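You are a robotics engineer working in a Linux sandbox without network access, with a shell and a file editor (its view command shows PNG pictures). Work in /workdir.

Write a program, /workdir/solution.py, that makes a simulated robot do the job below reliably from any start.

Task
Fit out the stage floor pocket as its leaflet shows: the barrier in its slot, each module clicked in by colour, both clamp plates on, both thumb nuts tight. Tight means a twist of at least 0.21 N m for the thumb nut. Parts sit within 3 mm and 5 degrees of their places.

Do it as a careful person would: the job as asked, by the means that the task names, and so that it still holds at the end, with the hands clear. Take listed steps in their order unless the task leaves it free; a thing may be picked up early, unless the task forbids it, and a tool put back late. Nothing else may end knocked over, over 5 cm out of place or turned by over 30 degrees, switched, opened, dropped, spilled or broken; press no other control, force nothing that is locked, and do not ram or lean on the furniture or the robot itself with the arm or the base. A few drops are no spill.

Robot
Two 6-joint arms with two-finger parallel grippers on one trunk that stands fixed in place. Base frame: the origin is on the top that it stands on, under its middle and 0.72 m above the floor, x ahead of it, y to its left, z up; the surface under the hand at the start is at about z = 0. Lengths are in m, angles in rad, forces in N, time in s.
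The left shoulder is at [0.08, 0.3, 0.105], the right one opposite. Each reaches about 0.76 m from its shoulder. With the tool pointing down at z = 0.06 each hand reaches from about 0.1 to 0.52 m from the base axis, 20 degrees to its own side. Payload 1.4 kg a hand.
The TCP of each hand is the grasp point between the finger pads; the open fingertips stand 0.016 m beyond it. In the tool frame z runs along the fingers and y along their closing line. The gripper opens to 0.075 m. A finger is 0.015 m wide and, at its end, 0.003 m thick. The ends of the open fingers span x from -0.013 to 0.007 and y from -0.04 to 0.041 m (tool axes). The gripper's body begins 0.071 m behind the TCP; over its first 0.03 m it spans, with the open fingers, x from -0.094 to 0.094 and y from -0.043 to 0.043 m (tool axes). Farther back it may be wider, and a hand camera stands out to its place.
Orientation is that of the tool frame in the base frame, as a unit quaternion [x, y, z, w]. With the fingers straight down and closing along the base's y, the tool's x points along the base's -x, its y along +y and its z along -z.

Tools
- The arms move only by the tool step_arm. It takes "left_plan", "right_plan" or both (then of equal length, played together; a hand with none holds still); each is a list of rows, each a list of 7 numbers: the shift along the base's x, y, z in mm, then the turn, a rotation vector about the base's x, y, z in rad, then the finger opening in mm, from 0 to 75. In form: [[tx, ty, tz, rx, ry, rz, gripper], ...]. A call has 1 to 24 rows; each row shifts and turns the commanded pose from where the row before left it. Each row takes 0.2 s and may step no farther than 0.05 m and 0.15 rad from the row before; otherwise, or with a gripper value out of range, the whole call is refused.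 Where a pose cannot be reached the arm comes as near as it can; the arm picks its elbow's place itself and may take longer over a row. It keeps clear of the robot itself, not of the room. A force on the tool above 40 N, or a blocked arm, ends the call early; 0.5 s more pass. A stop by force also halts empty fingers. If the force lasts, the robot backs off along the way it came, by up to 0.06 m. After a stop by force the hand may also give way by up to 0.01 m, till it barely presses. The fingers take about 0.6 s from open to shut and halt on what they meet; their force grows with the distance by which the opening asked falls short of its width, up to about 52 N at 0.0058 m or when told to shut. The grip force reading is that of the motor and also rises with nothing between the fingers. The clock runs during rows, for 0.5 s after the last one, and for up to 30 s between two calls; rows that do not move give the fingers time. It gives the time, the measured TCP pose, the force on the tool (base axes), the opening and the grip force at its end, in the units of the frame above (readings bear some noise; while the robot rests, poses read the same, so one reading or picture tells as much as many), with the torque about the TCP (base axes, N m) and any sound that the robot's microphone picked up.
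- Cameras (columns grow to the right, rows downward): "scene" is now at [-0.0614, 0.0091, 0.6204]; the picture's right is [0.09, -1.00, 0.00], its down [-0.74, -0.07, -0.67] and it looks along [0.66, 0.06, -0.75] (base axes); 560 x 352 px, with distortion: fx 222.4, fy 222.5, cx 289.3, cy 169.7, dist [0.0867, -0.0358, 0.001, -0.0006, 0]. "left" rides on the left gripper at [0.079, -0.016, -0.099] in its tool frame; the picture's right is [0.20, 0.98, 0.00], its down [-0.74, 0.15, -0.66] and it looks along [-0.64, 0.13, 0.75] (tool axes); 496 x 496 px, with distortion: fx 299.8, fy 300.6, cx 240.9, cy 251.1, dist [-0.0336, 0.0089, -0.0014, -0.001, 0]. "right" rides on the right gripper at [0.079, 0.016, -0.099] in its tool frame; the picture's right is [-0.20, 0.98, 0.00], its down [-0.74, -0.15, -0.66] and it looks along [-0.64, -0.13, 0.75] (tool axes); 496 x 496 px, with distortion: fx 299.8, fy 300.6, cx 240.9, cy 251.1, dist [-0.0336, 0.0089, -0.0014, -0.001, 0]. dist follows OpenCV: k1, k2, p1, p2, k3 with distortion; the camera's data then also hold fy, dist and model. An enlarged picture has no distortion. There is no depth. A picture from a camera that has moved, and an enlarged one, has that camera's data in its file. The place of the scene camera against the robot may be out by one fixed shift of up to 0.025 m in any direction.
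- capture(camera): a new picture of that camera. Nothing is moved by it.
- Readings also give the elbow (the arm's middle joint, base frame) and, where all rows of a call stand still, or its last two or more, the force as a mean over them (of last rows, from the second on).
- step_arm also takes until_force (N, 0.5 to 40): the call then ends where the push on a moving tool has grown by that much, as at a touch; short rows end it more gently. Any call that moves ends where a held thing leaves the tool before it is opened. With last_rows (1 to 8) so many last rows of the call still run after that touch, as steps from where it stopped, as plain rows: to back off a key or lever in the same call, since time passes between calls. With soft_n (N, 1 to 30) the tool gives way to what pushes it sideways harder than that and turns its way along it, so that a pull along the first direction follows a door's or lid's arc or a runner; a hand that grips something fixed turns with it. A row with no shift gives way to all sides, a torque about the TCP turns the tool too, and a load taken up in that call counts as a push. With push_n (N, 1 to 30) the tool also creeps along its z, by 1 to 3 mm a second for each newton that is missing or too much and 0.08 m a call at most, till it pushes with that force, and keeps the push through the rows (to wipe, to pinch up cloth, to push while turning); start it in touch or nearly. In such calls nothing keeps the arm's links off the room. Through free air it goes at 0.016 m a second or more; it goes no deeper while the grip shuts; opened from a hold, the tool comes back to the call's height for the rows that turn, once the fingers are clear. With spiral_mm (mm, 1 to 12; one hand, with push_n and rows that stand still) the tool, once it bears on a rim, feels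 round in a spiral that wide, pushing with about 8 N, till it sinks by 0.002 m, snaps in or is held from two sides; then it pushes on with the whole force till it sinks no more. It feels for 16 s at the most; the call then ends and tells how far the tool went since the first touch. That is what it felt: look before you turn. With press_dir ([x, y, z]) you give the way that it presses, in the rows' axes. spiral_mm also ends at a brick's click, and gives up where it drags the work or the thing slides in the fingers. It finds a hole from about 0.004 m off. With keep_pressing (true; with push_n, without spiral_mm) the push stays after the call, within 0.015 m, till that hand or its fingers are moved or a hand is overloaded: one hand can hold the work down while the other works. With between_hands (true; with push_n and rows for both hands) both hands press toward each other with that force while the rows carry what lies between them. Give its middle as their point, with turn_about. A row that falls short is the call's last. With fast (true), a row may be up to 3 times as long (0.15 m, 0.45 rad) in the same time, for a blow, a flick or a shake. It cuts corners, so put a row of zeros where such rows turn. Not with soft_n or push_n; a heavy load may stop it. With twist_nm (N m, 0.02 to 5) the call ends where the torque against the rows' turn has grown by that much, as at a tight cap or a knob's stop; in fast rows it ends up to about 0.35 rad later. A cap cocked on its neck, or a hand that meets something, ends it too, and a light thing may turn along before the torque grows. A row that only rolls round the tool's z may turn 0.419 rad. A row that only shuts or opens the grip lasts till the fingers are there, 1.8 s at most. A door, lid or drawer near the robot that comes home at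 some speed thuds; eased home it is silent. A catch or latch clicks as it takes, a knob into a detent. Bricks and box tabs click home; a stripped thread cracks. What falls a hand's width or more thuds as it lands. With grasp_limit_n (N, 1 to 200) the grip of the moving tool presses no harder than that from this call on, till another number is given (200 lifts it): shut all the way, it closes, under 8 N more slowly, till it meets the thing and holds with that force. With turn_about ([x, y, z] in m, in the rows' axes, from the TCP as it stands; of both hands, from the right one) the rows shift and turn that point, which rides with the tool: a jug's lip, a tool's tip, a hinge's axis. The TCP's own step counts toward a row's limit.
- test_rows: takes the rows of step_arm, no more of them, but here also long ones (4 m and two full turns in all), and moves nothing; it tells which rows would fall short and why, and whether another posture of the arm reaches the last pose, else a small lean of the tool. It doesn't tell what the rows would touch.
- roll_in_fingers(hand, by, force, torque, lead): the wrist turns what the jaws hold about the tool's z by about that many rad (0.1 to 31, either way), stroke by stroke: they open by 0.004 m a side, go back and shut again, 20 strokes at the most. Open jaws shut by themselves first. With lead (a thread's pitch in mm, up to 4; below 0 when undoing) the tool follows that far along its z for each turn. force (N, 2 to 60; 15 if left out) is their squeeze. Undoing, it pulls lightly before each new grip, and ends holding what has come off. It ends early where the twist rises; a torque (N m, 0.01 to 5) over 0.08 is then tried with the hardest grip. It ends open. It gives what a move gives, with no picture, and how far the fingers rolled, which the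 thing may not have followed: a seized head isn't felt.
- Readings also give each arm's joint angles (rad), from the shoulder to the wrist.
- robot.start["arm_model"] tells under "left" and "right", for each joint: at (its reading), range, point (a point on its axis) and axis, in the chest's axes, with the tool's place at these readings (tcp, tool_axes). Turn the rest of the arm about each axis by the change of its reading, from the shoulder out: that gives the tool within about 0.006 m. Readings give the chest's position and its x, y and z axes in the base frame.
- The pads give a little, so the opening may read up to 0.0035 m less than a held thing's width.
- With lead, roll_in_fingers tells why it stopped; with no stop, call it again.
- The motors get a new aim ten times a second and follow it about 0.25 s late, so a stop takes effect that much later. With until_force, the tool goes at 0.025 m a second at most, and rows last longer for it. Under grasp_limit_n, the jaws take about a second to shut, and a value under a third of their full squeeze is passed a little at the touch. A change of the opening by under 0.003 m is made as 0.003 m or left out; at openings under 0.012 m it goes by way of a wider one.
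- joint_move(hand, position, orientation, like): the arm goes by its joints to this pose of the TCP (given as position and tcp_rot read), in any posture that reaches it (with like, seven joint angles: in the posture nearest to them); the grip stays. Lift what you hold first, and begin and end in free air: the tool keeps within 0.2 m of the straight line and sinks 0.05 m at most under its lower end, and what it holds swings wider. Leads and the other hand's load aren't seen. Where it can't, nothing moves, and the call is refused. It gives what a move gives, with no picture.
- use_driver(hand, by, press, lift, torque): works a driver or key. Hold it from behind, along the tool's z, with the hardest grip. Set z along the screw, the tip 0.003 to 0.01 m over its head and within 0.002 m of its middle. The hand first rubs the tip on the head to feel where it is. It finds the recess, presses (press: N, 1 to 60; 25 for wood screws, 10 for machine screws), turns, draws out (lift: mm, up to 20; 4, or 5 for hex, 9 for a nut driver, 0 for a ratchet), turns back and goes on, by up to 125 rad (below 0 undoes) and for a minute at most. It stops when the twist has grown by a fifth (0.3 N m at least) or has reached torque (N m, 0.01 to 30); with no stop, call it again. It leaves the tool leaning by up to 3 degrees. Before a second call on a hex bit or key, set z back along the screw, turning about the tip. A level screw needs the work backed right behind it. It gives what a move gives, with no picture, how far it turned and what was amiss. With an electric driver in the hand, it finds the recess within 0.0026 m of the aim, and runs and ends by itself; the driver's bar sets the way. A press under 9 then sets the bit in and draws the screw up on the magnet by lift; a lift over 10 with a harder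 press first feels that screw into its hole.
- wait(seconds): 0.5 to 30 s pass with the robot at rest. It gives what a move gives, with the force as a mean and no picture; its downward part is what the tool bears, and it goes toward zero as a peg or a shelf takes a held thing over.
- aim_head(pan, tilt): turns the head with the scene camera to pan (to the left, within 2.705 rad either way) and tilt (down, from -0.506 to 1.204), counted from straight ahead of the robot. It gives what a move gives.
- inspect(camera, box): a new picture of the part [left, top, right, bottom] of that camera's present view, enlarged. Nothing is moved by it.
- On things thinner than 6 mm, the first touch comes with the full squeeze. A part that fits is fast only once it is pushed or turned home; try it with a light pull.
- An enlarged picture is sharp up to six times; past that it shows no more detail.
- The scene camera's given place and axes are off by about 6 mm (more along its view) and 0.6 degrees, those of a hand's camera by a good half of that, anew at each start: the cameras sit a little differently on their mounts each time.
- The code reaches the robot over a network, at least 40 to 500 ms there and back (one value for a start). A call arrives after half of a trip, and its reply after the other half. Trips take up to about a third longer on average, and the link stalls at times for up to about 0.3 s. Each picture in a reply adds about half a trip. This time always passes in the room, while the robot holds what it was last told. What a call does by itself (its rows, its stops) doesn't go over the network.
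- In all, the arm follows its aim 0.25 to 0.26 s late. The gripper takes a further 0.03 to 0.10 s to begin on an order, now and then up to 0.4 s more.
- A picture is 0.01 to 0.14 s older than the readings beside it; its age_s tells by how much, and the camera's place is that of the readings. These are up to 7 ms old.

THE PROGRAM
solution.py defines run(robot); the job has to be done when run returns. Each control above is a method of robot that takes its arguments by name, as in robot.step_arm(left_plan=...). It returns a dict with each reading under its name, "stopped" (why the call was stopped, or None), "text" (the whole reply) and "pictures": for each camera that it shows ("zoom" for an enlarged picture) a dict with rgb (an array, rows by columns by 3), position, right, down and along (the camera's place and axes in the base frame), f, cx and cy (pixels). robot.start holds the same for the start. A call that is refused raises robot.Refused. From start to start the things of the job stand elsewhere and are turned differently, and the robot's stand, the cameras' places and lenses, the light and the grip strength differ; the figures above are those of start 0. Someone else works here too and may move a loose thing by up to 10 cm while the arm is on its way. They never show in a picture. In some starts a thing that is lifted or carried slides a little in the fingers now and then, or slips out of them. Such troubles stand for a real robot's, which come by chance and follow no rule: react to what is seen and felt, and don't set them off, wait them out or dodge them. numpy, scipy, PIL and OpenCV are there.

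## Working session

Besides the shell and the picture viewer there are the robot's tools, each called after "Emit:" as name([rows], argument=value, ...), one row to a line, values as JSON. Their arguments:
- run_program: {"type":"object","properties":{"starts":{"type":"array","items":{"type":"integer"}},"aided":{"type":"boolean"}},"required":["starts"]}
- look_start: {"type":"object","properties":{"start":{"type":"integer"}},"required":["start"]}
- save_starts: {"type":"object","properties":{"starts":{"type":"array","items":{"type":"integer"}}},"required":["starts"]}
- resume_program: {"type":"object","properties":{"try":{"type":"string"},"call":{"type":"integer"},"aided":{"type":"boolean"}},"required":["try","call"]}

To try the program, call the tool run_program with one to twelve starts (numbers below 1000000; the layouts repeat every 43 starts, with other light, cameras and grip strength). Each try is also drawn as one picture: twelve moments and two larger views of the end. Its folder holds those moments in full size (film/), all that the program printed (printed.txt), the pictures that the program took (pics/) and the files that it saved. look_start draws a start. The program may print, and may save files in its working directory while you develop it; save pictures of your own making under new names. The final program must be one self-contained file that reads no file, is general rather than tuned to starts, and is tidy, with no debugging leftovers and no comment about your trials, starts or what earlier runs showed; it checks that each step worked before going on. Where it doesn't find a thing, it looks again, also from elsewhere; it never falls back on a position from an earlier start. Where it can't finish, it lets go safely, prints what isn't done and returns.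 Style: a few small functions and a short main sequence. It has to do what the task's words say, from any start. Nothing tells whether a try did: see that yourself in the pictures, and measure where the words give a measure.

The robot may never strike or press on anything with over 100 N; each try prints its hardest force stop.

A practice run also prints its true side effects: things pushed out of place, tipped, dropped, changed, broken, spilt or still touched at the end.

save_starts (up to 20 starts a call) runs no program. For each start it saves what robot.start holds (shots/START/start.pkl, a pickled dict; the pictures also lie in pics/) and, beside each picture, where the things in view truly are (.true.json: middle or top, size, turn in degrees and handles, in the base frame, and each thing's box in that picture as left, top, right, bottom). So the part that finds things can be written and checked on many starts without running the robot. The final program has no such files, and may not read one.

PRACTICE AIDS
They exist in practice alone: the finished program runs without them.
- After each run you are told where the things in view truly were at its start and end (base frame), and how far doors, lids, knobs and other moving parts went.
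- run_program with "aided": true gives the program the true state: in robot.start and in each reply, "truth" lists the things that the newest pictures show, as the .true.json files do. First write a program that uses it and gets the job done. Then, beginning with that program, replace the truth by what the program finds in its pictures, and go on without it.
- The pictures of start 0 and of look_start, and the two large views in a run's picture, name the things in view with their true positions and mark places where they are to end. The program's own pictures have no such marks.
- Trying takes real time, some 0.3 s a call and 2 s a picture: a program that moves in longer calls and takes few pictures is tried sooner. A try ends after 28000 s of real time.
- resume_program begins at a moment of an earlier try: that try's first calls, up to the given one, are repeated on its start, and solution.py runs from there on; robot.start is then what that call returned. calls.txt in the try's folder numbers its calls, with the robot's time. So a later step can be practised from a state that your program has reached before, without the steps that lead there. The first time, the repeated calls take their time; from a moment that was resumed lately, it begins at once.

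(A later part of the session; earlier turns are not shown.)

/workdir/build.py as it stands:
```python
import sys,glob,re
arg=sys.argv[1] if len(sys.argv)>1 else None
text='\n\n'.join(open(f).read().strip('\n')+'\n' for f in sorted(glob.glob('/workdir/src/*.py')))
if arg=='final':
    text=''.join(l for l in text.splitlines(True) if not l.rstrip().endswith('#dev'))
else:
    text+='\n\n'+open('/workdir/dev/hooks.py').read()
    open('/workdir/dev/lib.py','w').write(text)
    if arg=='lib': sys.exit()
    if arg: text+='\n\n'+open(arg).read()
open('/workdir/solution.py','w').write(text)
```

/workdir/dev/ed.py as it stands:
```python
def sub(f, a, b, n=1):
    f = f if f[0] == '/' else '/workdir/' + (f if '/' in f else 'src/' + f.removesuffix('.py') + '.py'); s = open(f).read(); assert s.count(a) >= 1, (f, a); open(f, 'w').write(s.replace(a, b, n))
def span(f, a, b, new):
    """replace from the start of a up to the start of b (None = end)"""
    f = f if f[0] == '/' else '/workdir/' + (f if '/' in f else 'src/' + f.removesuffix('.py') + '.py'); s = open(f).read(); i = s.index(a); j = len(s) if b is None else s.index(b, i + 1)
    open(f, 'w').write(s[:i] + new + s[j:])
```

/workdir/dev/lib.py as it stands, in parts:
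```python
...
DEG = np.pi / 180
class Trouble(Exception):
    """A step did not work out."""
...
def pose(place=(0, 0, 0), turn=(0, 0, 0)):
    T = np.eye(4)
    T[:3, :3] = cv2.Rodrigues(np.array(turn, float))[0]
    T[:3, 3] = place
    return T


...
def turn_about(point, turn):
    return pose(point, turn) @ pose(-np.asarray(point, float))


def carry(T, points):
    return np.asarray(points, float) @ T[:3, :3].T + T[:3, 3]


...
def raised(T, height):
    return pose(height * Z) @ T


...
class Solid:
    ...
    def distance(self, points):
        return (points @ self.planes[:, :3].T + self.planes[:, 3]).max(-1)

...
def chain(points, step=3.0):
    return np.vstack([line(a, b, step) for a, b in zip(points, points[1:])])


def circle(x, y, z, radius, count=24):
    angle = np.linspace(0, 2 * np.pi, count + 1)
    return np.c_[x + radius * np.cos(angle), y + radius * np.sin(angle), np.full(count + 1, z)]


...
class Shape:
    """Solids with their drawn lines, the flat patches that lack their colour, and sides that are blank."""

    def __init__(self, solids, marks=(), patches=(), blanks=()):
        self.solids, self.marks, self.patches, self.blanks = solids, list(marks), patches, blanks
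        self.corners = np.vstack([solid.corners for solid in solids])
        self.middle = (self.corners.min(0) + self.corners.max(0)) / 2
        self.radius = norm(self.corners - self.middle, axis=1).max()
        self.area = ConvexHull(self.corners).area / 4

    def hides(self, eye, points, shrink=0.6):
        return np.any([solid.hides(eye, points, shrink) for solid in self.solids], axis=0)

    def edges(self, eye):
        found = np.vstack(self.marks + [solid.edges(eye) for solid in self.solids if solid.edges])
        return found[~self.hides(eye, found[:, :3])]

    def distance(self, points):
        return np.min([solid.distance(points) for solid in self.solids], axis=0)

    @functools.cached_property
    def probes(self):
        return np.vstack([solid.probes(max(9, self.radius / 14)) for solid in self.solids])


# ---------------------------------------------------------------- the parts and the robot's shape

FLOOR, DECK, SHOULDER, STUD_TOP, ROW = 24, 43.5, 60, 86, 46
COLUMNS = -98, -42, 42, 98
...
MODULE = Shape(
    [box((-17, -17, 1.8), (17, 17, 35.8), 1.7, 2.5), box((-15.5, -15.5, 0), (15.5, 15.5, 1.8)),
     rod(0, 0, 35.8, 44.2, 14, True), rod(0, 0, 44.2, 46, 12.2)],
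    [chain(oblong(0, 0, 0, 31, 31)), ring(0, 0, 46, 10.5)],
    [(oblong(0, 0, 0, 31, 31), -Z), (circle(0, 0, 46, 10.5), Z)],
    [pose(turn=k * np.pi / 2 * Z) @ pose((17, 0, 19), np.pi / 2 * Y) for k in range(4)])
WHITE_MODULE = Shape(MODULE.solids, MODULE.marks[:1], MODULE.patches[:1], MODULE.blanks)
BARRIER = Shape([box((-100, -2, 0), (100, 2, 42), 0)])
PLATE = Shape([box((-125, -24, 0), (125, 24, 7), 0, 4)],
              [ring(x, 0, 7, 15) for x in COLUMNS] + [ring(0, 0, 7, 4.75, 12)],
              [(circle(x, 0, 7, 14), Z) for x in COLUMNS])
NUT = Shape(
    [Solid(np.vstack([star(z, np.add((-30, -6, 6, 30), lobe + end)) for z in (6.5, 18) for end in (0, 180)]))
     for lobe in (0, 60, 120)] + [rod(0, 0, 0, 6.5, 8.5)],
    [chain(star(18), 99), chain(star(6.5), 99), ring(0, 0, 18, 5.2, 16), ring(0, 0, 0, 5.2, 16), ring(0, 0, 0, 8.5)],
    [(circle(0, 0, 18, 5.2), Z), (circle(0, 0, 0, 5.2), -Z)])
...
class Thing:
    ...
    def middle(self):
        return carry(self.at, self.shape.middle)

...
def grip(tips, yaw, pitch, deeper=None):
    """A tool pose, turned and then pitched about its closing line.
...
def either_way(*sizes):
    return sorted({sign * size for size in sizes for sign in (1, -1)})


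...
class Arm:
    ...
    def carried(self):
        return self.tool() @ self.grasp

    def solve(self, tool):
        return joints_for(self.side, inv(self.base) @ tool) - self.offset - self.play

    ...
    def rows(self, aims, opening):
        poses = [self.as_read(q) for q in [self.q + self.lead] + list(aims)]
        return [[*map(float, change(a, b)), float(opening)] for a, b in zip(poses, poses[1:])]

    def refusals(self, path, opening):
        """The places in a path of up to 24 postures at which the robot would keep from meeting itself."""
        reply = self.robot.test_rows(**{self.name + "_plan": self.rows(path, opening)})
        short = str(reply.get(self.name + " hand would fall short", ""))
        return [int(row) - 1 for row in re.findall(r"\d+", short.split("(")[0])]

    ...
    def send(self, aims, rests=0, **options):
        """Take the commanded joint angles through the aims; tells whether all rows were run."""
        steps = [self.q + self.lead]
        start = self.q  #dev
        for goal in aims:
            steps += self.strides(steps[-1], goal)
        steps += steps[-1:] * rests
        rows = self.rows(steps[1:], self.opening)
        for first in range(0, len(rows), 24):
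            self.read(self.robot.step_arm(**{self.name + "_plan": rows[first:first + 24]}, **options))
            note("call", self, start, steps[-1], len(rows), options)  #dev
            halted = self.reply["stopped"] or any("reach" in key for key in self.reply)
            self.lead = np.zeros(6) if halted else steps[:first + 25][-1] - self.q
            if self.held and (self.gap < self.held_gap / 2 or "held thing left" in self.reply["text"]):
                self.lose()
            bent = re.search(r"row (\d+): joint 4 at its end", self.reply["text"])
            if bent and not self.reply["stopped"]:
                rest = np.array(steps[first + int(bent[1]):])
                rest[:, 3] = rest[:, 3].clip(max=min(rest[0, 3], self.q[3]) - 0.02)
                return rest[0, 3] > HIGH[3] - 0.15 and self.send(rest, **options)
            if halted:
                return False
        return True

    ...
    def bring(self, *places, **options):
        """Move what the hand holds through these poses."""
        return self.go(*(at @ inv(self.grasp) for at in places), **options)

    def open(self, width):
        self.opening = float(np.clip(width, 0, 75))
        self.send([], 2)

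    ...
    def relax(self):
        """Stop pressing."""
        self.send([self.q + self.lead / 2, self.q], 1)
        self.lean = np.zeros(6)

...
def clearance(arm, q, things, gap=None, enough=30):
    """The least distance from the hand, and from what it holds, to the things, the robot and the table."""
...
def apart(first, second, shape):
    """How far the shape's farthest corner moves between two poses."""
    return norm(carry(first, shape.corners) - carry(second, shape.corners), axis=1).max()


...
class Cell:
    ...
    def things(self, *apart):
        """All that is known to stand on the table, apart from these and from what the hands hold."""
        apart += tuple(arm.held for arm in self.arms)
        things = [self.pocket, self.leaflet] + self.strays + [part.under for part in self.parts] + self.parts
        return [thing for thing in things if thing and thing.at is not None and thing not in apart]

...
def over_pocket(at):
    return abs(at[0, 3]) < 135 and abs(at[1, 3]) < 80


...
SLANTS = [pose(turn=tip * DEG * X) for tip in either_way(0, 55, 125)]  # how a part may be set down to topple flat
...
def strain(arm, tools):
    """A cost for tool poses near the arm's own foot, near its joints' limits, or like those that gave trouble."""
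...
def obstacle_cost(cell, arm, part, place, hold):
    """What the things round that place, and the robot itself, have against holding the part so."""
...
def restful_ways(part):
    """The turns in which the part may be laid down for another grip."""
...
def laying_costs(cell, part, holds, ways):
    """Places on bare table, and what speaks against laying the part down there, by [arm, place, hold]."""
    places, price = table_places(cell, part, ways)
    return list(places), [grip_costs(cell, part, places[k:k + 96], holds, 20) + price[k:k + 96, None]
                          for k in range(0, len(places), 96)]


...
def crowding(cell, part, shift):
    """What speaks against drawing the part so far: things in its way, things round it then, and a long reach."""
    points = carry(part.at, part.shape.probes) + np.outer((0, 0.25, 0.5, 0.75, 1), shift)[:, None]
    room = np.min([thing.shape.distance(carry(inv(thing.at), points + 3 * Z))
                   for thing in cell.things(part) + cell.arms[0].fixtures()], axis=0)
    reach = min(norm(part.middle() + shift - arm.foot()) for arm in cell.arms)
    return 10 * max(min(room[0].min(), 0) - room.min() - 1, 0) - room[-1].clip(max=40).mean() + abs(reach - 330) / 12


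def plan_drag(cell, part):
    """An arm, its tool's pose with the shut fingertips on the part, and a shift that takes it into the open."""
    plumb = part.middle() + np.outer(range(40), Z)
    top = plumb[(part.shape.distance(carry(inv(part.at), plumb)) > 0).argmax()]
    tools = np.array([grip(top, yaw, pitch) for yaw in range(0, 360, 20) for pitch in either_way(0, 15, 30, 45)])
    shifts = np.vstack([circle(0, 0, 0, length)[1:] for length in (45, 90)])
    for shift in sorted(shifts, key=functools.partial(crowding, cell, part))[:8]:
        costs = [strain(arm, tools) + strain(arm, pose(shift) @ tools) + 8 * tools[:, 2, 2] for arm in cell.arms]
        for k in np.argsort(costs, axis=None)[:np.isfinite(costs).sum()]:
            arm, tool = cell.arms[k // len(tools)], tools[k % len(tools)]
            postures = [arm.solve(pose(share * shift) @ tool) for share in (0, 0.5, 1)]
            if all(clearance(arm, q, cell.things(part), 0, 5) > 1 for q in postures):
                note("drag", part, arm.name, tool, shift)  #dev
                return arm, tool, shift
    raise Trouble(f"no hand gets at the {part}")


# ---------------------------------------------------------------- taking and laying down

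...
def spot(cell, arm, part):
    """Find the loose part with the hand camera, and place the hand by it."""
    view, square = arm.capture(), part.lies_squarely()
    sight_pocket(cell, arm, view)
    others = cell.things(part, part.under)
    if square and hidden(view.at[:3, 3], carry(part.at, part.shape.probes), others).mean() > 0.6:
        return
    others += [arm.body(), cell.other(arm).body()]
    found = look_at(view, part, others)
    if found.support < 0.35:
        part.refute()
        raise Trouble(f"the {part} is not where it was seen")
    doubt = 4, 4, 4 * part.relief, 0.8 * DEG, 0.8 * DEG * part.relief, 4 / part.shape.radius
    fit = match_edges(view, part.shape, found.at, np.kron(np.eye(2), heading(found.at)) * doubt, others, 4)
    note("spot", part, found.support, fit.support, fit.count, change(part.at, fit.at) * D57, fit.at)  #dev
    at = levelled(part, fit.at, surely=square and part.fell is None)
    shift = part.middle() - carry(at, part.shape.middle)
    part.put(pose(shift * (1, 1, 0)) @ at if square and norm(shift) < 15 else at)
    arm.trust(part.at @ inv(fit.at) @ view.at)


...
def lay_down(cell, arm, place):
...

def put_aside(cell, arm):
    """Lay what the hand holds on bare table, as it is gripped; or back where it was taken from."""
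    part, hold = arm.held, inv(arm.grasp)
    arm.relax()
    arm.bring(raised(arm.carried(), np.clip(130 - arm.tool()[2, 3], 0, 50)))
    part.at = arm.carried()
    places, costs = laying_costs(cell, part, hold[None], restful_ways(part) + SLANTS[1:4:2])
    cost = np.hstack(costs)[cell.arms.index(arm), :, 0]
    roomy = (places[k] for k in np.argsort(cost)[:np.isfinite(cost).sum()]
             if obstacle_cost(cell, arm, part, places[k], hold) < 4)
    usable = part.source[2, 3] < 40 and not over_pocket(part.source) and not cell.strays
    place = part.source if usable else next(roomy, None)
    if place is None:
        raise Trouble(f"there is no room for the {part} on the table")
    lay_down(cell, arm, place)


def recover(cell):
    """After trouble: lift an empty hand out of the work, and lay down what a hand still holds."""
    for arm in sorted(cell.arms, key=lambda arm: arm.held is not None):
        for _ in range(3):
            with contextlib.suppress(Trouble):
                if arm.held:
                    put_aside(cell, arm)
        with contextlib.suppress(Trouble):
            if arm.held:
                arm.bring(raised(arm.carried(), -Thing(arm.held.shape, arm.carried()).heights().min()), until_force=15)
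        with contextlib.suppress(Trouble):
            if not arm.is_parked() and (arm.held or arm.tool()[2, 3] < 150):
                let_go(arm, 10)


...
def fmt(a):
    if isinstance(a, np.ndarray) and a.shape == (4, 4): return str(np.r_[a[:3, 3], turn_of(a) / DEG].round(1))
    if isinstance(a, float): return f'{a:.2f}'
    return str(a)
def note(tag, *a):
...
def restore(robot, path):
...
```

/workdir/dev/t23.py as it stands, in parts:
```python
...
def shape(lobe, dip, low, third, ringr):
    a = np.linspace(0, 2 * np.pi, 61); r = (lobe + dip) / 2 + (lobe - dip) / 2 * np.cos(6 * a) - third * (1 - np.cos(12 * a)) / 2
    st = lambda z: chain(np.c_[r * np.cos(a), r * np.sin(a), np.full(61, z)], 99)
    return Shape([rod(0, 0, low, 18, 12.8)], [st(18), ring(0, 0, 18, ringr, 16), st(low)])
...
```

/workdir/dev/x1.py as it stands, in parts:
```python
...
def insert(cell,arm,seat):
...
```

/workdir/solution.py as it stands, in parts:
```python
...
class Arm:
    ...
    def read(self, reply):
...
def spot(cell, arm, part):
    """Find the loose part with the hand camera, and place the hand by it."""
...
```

```bash
cd /workdir; cat > /tmp/e3.py <<'EOF'
import sys; sys.path.insert(0,'/workdir/dev')
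from ed import *
sub('d_arm','''    def refusals(self''','''    def order(self, control, rows, **options):
        try:
            return control(**{self.name + "_plan": rows}, **options)
        except self.robot.Refused as refusal:
            raise Trouble(f"the robot refuses a move ({refusal})") from refusal

    def refusals(self''')
sub('d_arm','self.robot.test_rows(**{self.name + "_plan": self.rows(path, opening)})','self.order(self.robot.test_rows, self.rows(path, opening))')
sub('d_arm','self.robot.step_arm(**{self.name + "_plan": rows[first:first + 24]}, **options)','self.order(self.robot.step_arm, rows[first:first + 24], **options)')
span('h_hand','def put_aside(','def recover(','''def put_aside(cell, arm):
    """Lay what the hand holds back where it was taken from if there is room, or else on bare table."""
    part, hold, source = arm.held, inv(arm.grasp), arm.held.source
    arm.relax()
    arm.bring(raised(arm.carried(), np.clip(130 - arm.tool()[2, 3], 0, 50)))
    part.at = arm.carried()
    places, costs = laying_costs(cell, part, hold[None], restful_ways(part) + SLANTS[1:4:2])
    cost = np.hstack(costs)[cell.arms.index(arm), :, 0]
    back = [source] * (not cell.strays and not over_pocket(source) and bool(source[2, 3] < 40))
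    on_stand = part.under and apart(part.under.at, source, part.shape) < 15
    roomy = (at for at in back + [places[k] for k in np.argsort(cost)[:np.isfinite(cost).sum()]]
             if on_stand and at is source or obstacle_cost(cell, arm, part, at, hold) < 4)
    place = next(itertools.chain(roomy, back), None)
    if place is None:
        raise Trouble(f"there is no room for the {part} on the table")
    lay_down(cell, arm, place)


''')
span('g_plan','def plan_drag(',None,'''def plan_drag(cell, part):
    """An arm, its tool's pose with the shut fingertips on the part, and a shift that takes it into the open."""
    shifts = sorted(np.vstack([circle(0, 0, 0, length)[1:] for length in (45, 90)]),
                    key=functools.partial(crowding, cell, part))[:12]
    along = 0.28 * np.ptp(part.shape.corners[:, 0]) * part.at[:3, 0]
    for shift, aside in itertools.product(shifts, (0, 1, -1)):
        plumb = part.middle() + aside * along + np.outer(range(40), Z)
        top = plumb[(part.shape.distance(carry(inv(part.at), plumb)) > 0).argmax()]
        tools = np.array([grip(top, yaw, pitch) for yaw in range(0, 360, 20) for pitch in either_way(0, 15, 30, 45)])
        costs = [strain(arm, tools) + strain(arm, pose(shift) @ tools) + 8 * tools[:, 2, 2] for arm in cell.arms]
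        for k in np.argsort(costs, axis=None)[:np.isfinite(costs).sum()]:
            arm, tool = cell.arms[k // len(tools)], tools[k % len(tools)]
            postures = (arm.solve(pose(share * shift) @ tool) for share in (0, 0.5, 1))
            if all(clearance(arm, q, cell.things(part), 0, 5) > 1 for q in postures):
                note("drag", part, arm.name, tool, shift)  #dev
                return arm, tool, shift
    raise Trouble(f"no hand gets at the {part}")
''')
EOF
python3 /tmp/e3.py; python3 build.py lib; cat > /tmp/x.py <<'EOF'
import sys; sys.path.insert(0,'/workdir/dev')
from lib import *
os.chdir('/tmp')
class R:
    def __getattr__(s,n): return lambda **k: {}
cell=restore(R(),'/workdir/runs/025_start90/cp_1.pkl')
part=cell.parts[0]; part.at=pose((45.2,-92.1,2),np.array([89.9,5.7,5.7])*DEG); part.seat=None
print(fmt(part.under.at), [(str(t),fmt(t.at)) for t in cell.parts if t.at is not None and norm(t.middle()-part.middle())<200])
t=time.time(); a,tool,shift=plan_drag(cell,part); print(a.name,fmt(tool),shift,time.time()-t)
for s in [(45,-78,0),(-90,0,0),(90,0,0),(-87,-23,0),(-45,0,0)]:
    points = carry(part.at, part.shape.probes) + np.outer((0, 0.25, 0.5, 0.75, 1), s)[:, None]
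    print(s,round(crowding(cell,part,np.array(s)),1),[(str(th) if th.colour else 'x',th.shape.distance(carry(inv(th.at), points + 3 * Z)).min(1).round()) for th in cell.things(part) if th.shape.distance(carry(inv(th.at), points + 3 * Z)).min()<3])
EOF
python3 /tmp/x.py
```

```text
[  -4.9 -153.3    6.     0.    -0.    25. ] [('red barrier', '[ 45.2 -92.1   2.   89.9   5.7   5.7]'), ('green module', '[  82.1 -240.8   17.    69.3   69.2   69.2]'), ('orange module', '[ 144.8 -152.8   17.    37.6  104.3  104.3]')]
left [  94.7 -113.1   21.3  -46.7  128.3   19.3] [ 45.   -77.94   0.  ] 0.5699772834777832
(45, -78, 0) -25.3 [('x', array([ 1., 20., 38., 58., 77.])), ('x', array([-3., -3., -3., -3.,  5.])), ('orange module', array([-1., -3., -3., -3.,  1.]))]
(-90, 0, 0) -10.2 [('x', array([ 1., -0., -0., -0., -0.])), ('x', array([-3., -3., -3., -3., -3.])), ('blue module', array([59., 43., 26., 10., -3.])), ('orange module', array([-1., 17., 34., 51., 70.]))]
(90, 0, 0) -18.8 [('x', array([ 1.,  4.,  6.,  8., 12.])), ('x', array([-3., -3., -3., -3., -3.])), ('orange module', array([-1., -3., -3., -3., -3.]))]
(-87, -23, 0) -4.9 [('x', array([ 1.,  5., 11., 17., 22.])), ('x', array([-3., -3., -3., -3., -3.])), ('blue module', array([59., 41., 24., 10., -3.])), ('orange module', array([-1., 12., 27., 40., 53.]))]
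(-45, 0, 0) -11.8 [('x', array([ 1., -0., -0., -0., -0.])), ('x', array([-3., -3., -3., -3., -3.])), ('orange module', array([-1.,  8., 17., 25., 34.]))]
```

```bash
cd /workdir; cat > /tmp/e4.py <<'EOF'
import sys; sys.path.insert(0,'/workdir/dev')
from ed import *
sub('g_plan','points + 3 * Z))','points + 6 * Z))')
sub('g_plan','''    return 10 * max(min(room[0].min(), 0) - room.min() - 1, 0) - room[-1].clip(max=40).mean() + abs(reach - 330) / 12''',
'''    buried = np.clip(-room - 1, 0, 4).mean(1)
    return 100 * (buried.max() - buried[0]) - room[-1].clip(max=40).mean() + abs(reach - 330) / 12''')
EOF
python3 /tmp/e4.py; python3 build.py lib; python3 /tmp/x.py | cut -c1-150; grep -l "drag " runs/02[3-5]*/notes.txt; grep -h -B3 " drag " runs/02[3-5]*/notes.txt | grep -E "drag|CHECKP" | cut -c1-150
```

```text
[  -4.9 -153.3    6.     0.    -0.    25. ] [('red barrier', '[ 45.2 -92.1   2.   89.9   5.7   5.7]'), ('green module', '[  82.1 -240.8   17.    69.3 
right [ 103.4 -105.9   21.   155.9   90.     0. ] [86.93 23.29  0.  ] 0.4181079864501953
(45, -78, 0) 43.4 [('x', array([ 1., 20., 38., 58., 77.])), ('x', array([-3., -3., -3., -3.,  5.])), ('orange module', array([-1., -3., -3., -3.,  1.]
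(-90, 0, 0) -10.1 [('x', array([ 1., -0., -0., -0., -0.])), ('x', array([-3., -3., -3., -3., -3.])), ('blue module', array([59., 43., 26., 10., -3.]))
(90, 0, 0) 5.2 [('x', array([ 1.,  4.,  6.,  8., 12.])), ('x', array([-3., -3., -3., -3., -3.])), ('orange module', array([-1., -3., -3., -3., -3.]))]
(-87, -23, 0) 40.7 [('x', array([ 1.,  5., 11., 17., 22.])), ('x', array([-3., -3., -3., -3., -3.])), ('blue module', array([59., 41., 24., 10., -3.])
(-45, 0, 0) -11.6 [('x', array([ 1., -0., -0., -0., -0.])), ('x', array([-3., -3., -3., -3., -3.])), ('orange module', array([-1.,  8., 17., 25., 34.]
runs/025_start90/notes.txt
runs/025_start93/notes.txt
runs/025_start96/notes.txt
runs/025_start98/notes.txt
91 p34 169s drag red barrier left [ -14.2 -110.6   26.5    0.   180.     0. ] [43.47 11.65  0.  ]
172 p53 347s drag red barrier left [  15.1 -105.2   21.     0.   180.     0. ] [90. -0.  0.]
101 p37 187s drag red barrier left [  9.1   0.   65.   31.3 177.3   0. ] [ 23.29 -86.93   0.  ]
192 p51 309s drag red barrier left [-19.3  -8.6  66.2 180.    0.    0. ] [-90.   0.   0.]
803 p207 1396s drag dark plate left [  55.1 -114.3   23.5   61.6  169.1    0. ] [ 86.93 -23.29   0.  ]
826 p208 1457s drag dark plate left [  55.1 -114.3   23.5   61.6  169.1    0. ] [ 86.93 -23.29   0.  ]
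845 p209 1508s drag dark plate left [  55.1 -114.3   23.5   61.6  169.1    0. ] [ 86.93 -23.29   0.  ]
867 p210 1552s drag dark plate left [  55.1 -114.3   23.5   61.6  169.1    0. ] [ 86.93 -23.29   0.  ]
888 p211 1602s drag dark plate left [  55.1 -114.3   23.5   61.6  169.1    0. ] [ 86.93 -23.29   0.  ]
909 p212 1653s drag dark plate left [  55.1 -114.3   23.5   61.6  169.1    0. ] [ 86.93 -23.29   0.  ]
929 p213 1704s drag dark plate left [  55.1 -114.3   23.5   61.6  169.1    0. ] [ 86.93 -23.29   0.  ]
882 p189 1206s drag dark plate left [  -9.7 -106.2   23.5   61.6  169.1    0. ] [-90.   0.   0.]
948 p190 1272s drag dark plate left [  -9.7 -106.2   23.5   61.6  169.1    0. ] [-90.   0.   0.]
```

```bash
cd /workdir; f=$(grep -l "1457s drag" runs/025*/notes.txt); echo $f; awk '$1>=775 && $1<=960' $f | grep -E "drag|spot|plan|TROUBLE|found dark|searched|DROP|closed" | sed 's/  */ /g' | cut -c1-170 | head -40
```

```text
runs/025_start96/notes.txt
788 p207 1396s found dark plate 1.1155186 [ 55.1 -114.3 0. -0. 0. 178.8]
803 p207 1396s drag dark plate left [ 55.1 -114.3 23.5 61.6 169.1 0. ] [ 86.93 -23.29 0. ]
809 p208 1429s spot dark plate 0.8907205 0.95714283 210 [ 0.22 -0.53 -2.07 0.3 -5.16 -179.58] [ 55.3 -114.8 -2.1 -3.3 -0.2 -0.8]
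826 p208 1457s drag dark plate left [ 55.1 -114.3 23.5 61.6 169.1 0. ] [ 86.93 -23.29 0. ]
832 p209 1475s spot dark plate 0.90460026 0.94808203 215 [ 0.08 -0.47 -1.88 -0.23 5.14 179.93] [ 55.2 -114.8 -1.9 -0.3 5.1 179.1]
845 p209 1508s drag dark plate left [ 55.1 -114.3 23.5 61.6 169.1 0. ] [ 86.93 -23.29 0. ]
851 p210 1524s spot dark plate 0.8954452 0.9238095 210 [ 0.36 -0.7 -2.28 -0.24 5.69 179.88] [ 55.4 -115. -2.3 -3.6 -0.2 -0.8]
867 p210 1552s drag dark plate left [ 55.1 -114.3 23.5 61.6 169.1 0. ] [ 86.93 -23.29 0. ]
873 p211 1569s spot dark plate 0.8942569 0.94774973 215 [ 0.15 -0.43 -1.81 0.19 -3.4 -179.94] [ 55.2 -114.7 -1.8 -0.2 3.4 179.2]
888 p211 1602s drag dark plate left [ 55.1 -114.3 23.5 61.6 169.1 0. ] [ 86.93 -23.29 0. ]
894 p212 1620s spot dark plate 0.8847388 0.92890996 211 [ 0.18 -0.58 -2.07 -0.35 5.18 179.88] [ 55.3 -114.9 -2.1 -3.3 -0.2 -0.9]
909 p212 1653s drag dark plate left [ 55.1 -114.3 23.5 61.6 169.1 0. ] [ 86.93 -23.29 0. ]
915 p213 1670s spot dark plate 0.8841932 0.9389671 213 [ 0.23 -0.54 -2.08 0.38 -5. -179.9 ] [ 55.3 -114.8 -2.1 -0.4 5. 179.1]
929 p213 1704s drag dark plate left [ 55.1 -114.3 23.5 61.6 169.1 0. ] [ 86.93 -23.29 0. ]
935 p214 1721s spot dark plate 0.8837127 0.9198113 212 [ 0.1 -0.42 -1.68 -1.95 -0.07 -0.03] [ 55.2 -114.7 -1.7 -0.1 3. 179.1]
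940 p214 1748s dragged [-11. -3.26 0.49 -0.7 2.19 0.18] [-6.5 -0.31 5.8 ]
960 p225 1767s found dark plate 1.225464 [ 128.1 -132.4 0. -0. 0. 178.7]
960 p225 1767s plan dark plate 20 0:12 [ 0. -46. 60. 0. 0. 0.]
```

```bash
cd /workdir; cat > /tmp/e5.py <<'EOF'
import sys; sys.path.insert(0,'/workdir/dev')
from ed import *
sub('a_geometry','''    @functools.cached_property
    def probes(self):''','''    @functools.cached_property
    def symmetries(self):
        turns = [turn_about(self.middle, yaw * DEG * Z) @ turn_about(self.middle, flip * X)
                 for yaw in range(0, 360, 30) for flip in (0, np.pi)]
        return [T for T in turns if KDTree(self.corners).query(carry(T, self.corners))[0].max() < 0.1]

    @functools.cached_property
    def probes(self):''')
sub('h_hand','''    doubt = 4, 4, 4 * part.relief''','''    found.at = min(found.at @ part.shape.symmetries, key=lambda at: apart(at, part.at, part.shape))
    doubt = 4, 4, 4 * part.relief''')
EOF
python3 /tmp/e5.py; python3 build.py lib; cd dev; python3 -c "
from lib import *
for s in BARRIER,MODULE,WHITE_MODULE,PLATE,NUT: print(len(s.symmetries), (np.eye(4)@s.symmetries).shape)"; cd ..; grep -h "missed the purple" -B6 runs/025_start86/notes.txt | grep -E "plan|spot|closed|grip|TROUBLE|DROP|search" | sed 's/  */ /g' | cut -c1-170;  grep -h "in the way" -B5 runs/025_start9[23]/notes.txt | grep -E "plan|spot|closed|grip|TROUBLE|DROP|search" | sed 's/  */ /g' | cut -c1-170
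```

```text
4 (4, 4, 4)
4 (4, 4, 4)
4 (4, 4, 4)
4 (4, 4, 4)
6 (6, 4, 4)
1062 p199 1601s spot purple nut 0.5467 0.82894737 76 [ 0.26 -4.24 3.23 -1.19 -0.58 -0.73] [116.8 -2.9 44.8 0.8 0.4 33.2]
1063 p199 1606s at grip [-0.9 2.18 7.82 1.03 0.38 0.09] False
1065 p199 1609s closed 0.00 27.73 37.20 [-14.64 2.03 7.83 0.98 4.06 0.27]
1065 p199 1609s TROUBLE the fingers missed the purple nut
1142 p212 1661s spot purple nut 0.70248044 0.92771083 83 [-0.52 1.23 -1.26 1.11 0.2 -0.34] [116.1 -0.1 43.2 1.3 -0.9 34.8]
1143 p212 1665s at grip [-2.39 -1.42 9.96 0.66 -0.37 -0.14] False
1145 p212 1668s closed 0.00 27.73 40.50 [-0. 3.26 9.83 1.24 -1.06 0.35]
1145 p212 1668s TROUBLE the fingers missed the purple nut
1211 p224 1715s spot purple nut 1.0542316 0.95807976 108 [ 0.31 -1.81 2.79 -0.84 3.29 1.55] [126.4 3.3 45.4 0.7 -0.4 -83. ]
1213 p225 1718s spot purple nut 0.88991475 0.78111655 114 [ 1.56 -0.74 0.69 -0.11 -1.94 -0.55] [128. 2.5 46.1 2. -2.1 -83.5]
1214 p225 1720s at grip [-1.07 0.55 10.6 0.38 1.26 -0.26] False
1216 p225 1724s closed 0.00 27.73 40.00 [-4.39 -3.88 5.34 0.39 1.03 0.8 ]
1216 p225 1724s TROUBLE the fingers missed the purple nut
890 p133 860s spot blue module 0.7728601 0.7784712 177 [ 0.32 -0.86 -0.93 -0.47 -1.07 -0.28] [-269.7 -234.1 16.1 69.8 66.1 66.8]
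891 p133 863s at grip [ 2.05 1.32 43. 1.65 2.53 0.23] False
892 p133 864s TROUBLE something is in the way of the blue module
700 p140 1012s spot blue module 0.89356744 0.89361703 141 [-0.48 -0.38 0.33 0.41 -0.07 0.65] [ -20.8 -192.5 17.3 89.1 -17.8 -17.9]
701 p140 1014s at grip [-0.33 0.23 18.12 -1.02 0.93 -1.26] False
702 p140 1015s TROUBLE something is in the way of the blue module
```

```bash
cd /workdir; python3 build.py final; python3 dev/lint.py; wc solution.py; grep -n "note(\|#dev\|STATE\|checkpoint\|D57\|true_of" solution.py; python3 -c "
import ast;ast.parse(open('/workdir/solution.py').read())"; python3 -m pyflakes solution.py 2>&1 | head
cp -r src dev/bak/src026
```

```text
unused local signs in box
unused local near in edges
unused local s in hand_shape
unused local cells in paint_chart
unused local eye in polygons
unused local dx in seek_edges
unused local dy in seek_edges
unused local blur in seek_edges
unused local axis in reach
unused local point in lean_for
unused local errors in doubt
unused local closer in reluctance
unused local toward in look_around
unused local over in grip_costs
unused local price in laying_costs
unused local points in crowding
unused local top in plan_drag
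unused local places in put_aside
unused local others in is_seated
unused local level in plan_stroke
unused local first in plan_stroke
unused globals ['fit_module', 'fit_nut', 'fit_plate', 'lobe', 'run']
unused methods/attrs []
  2129  13547 104016 solution.py
python3.13: No module named pyflakes
```

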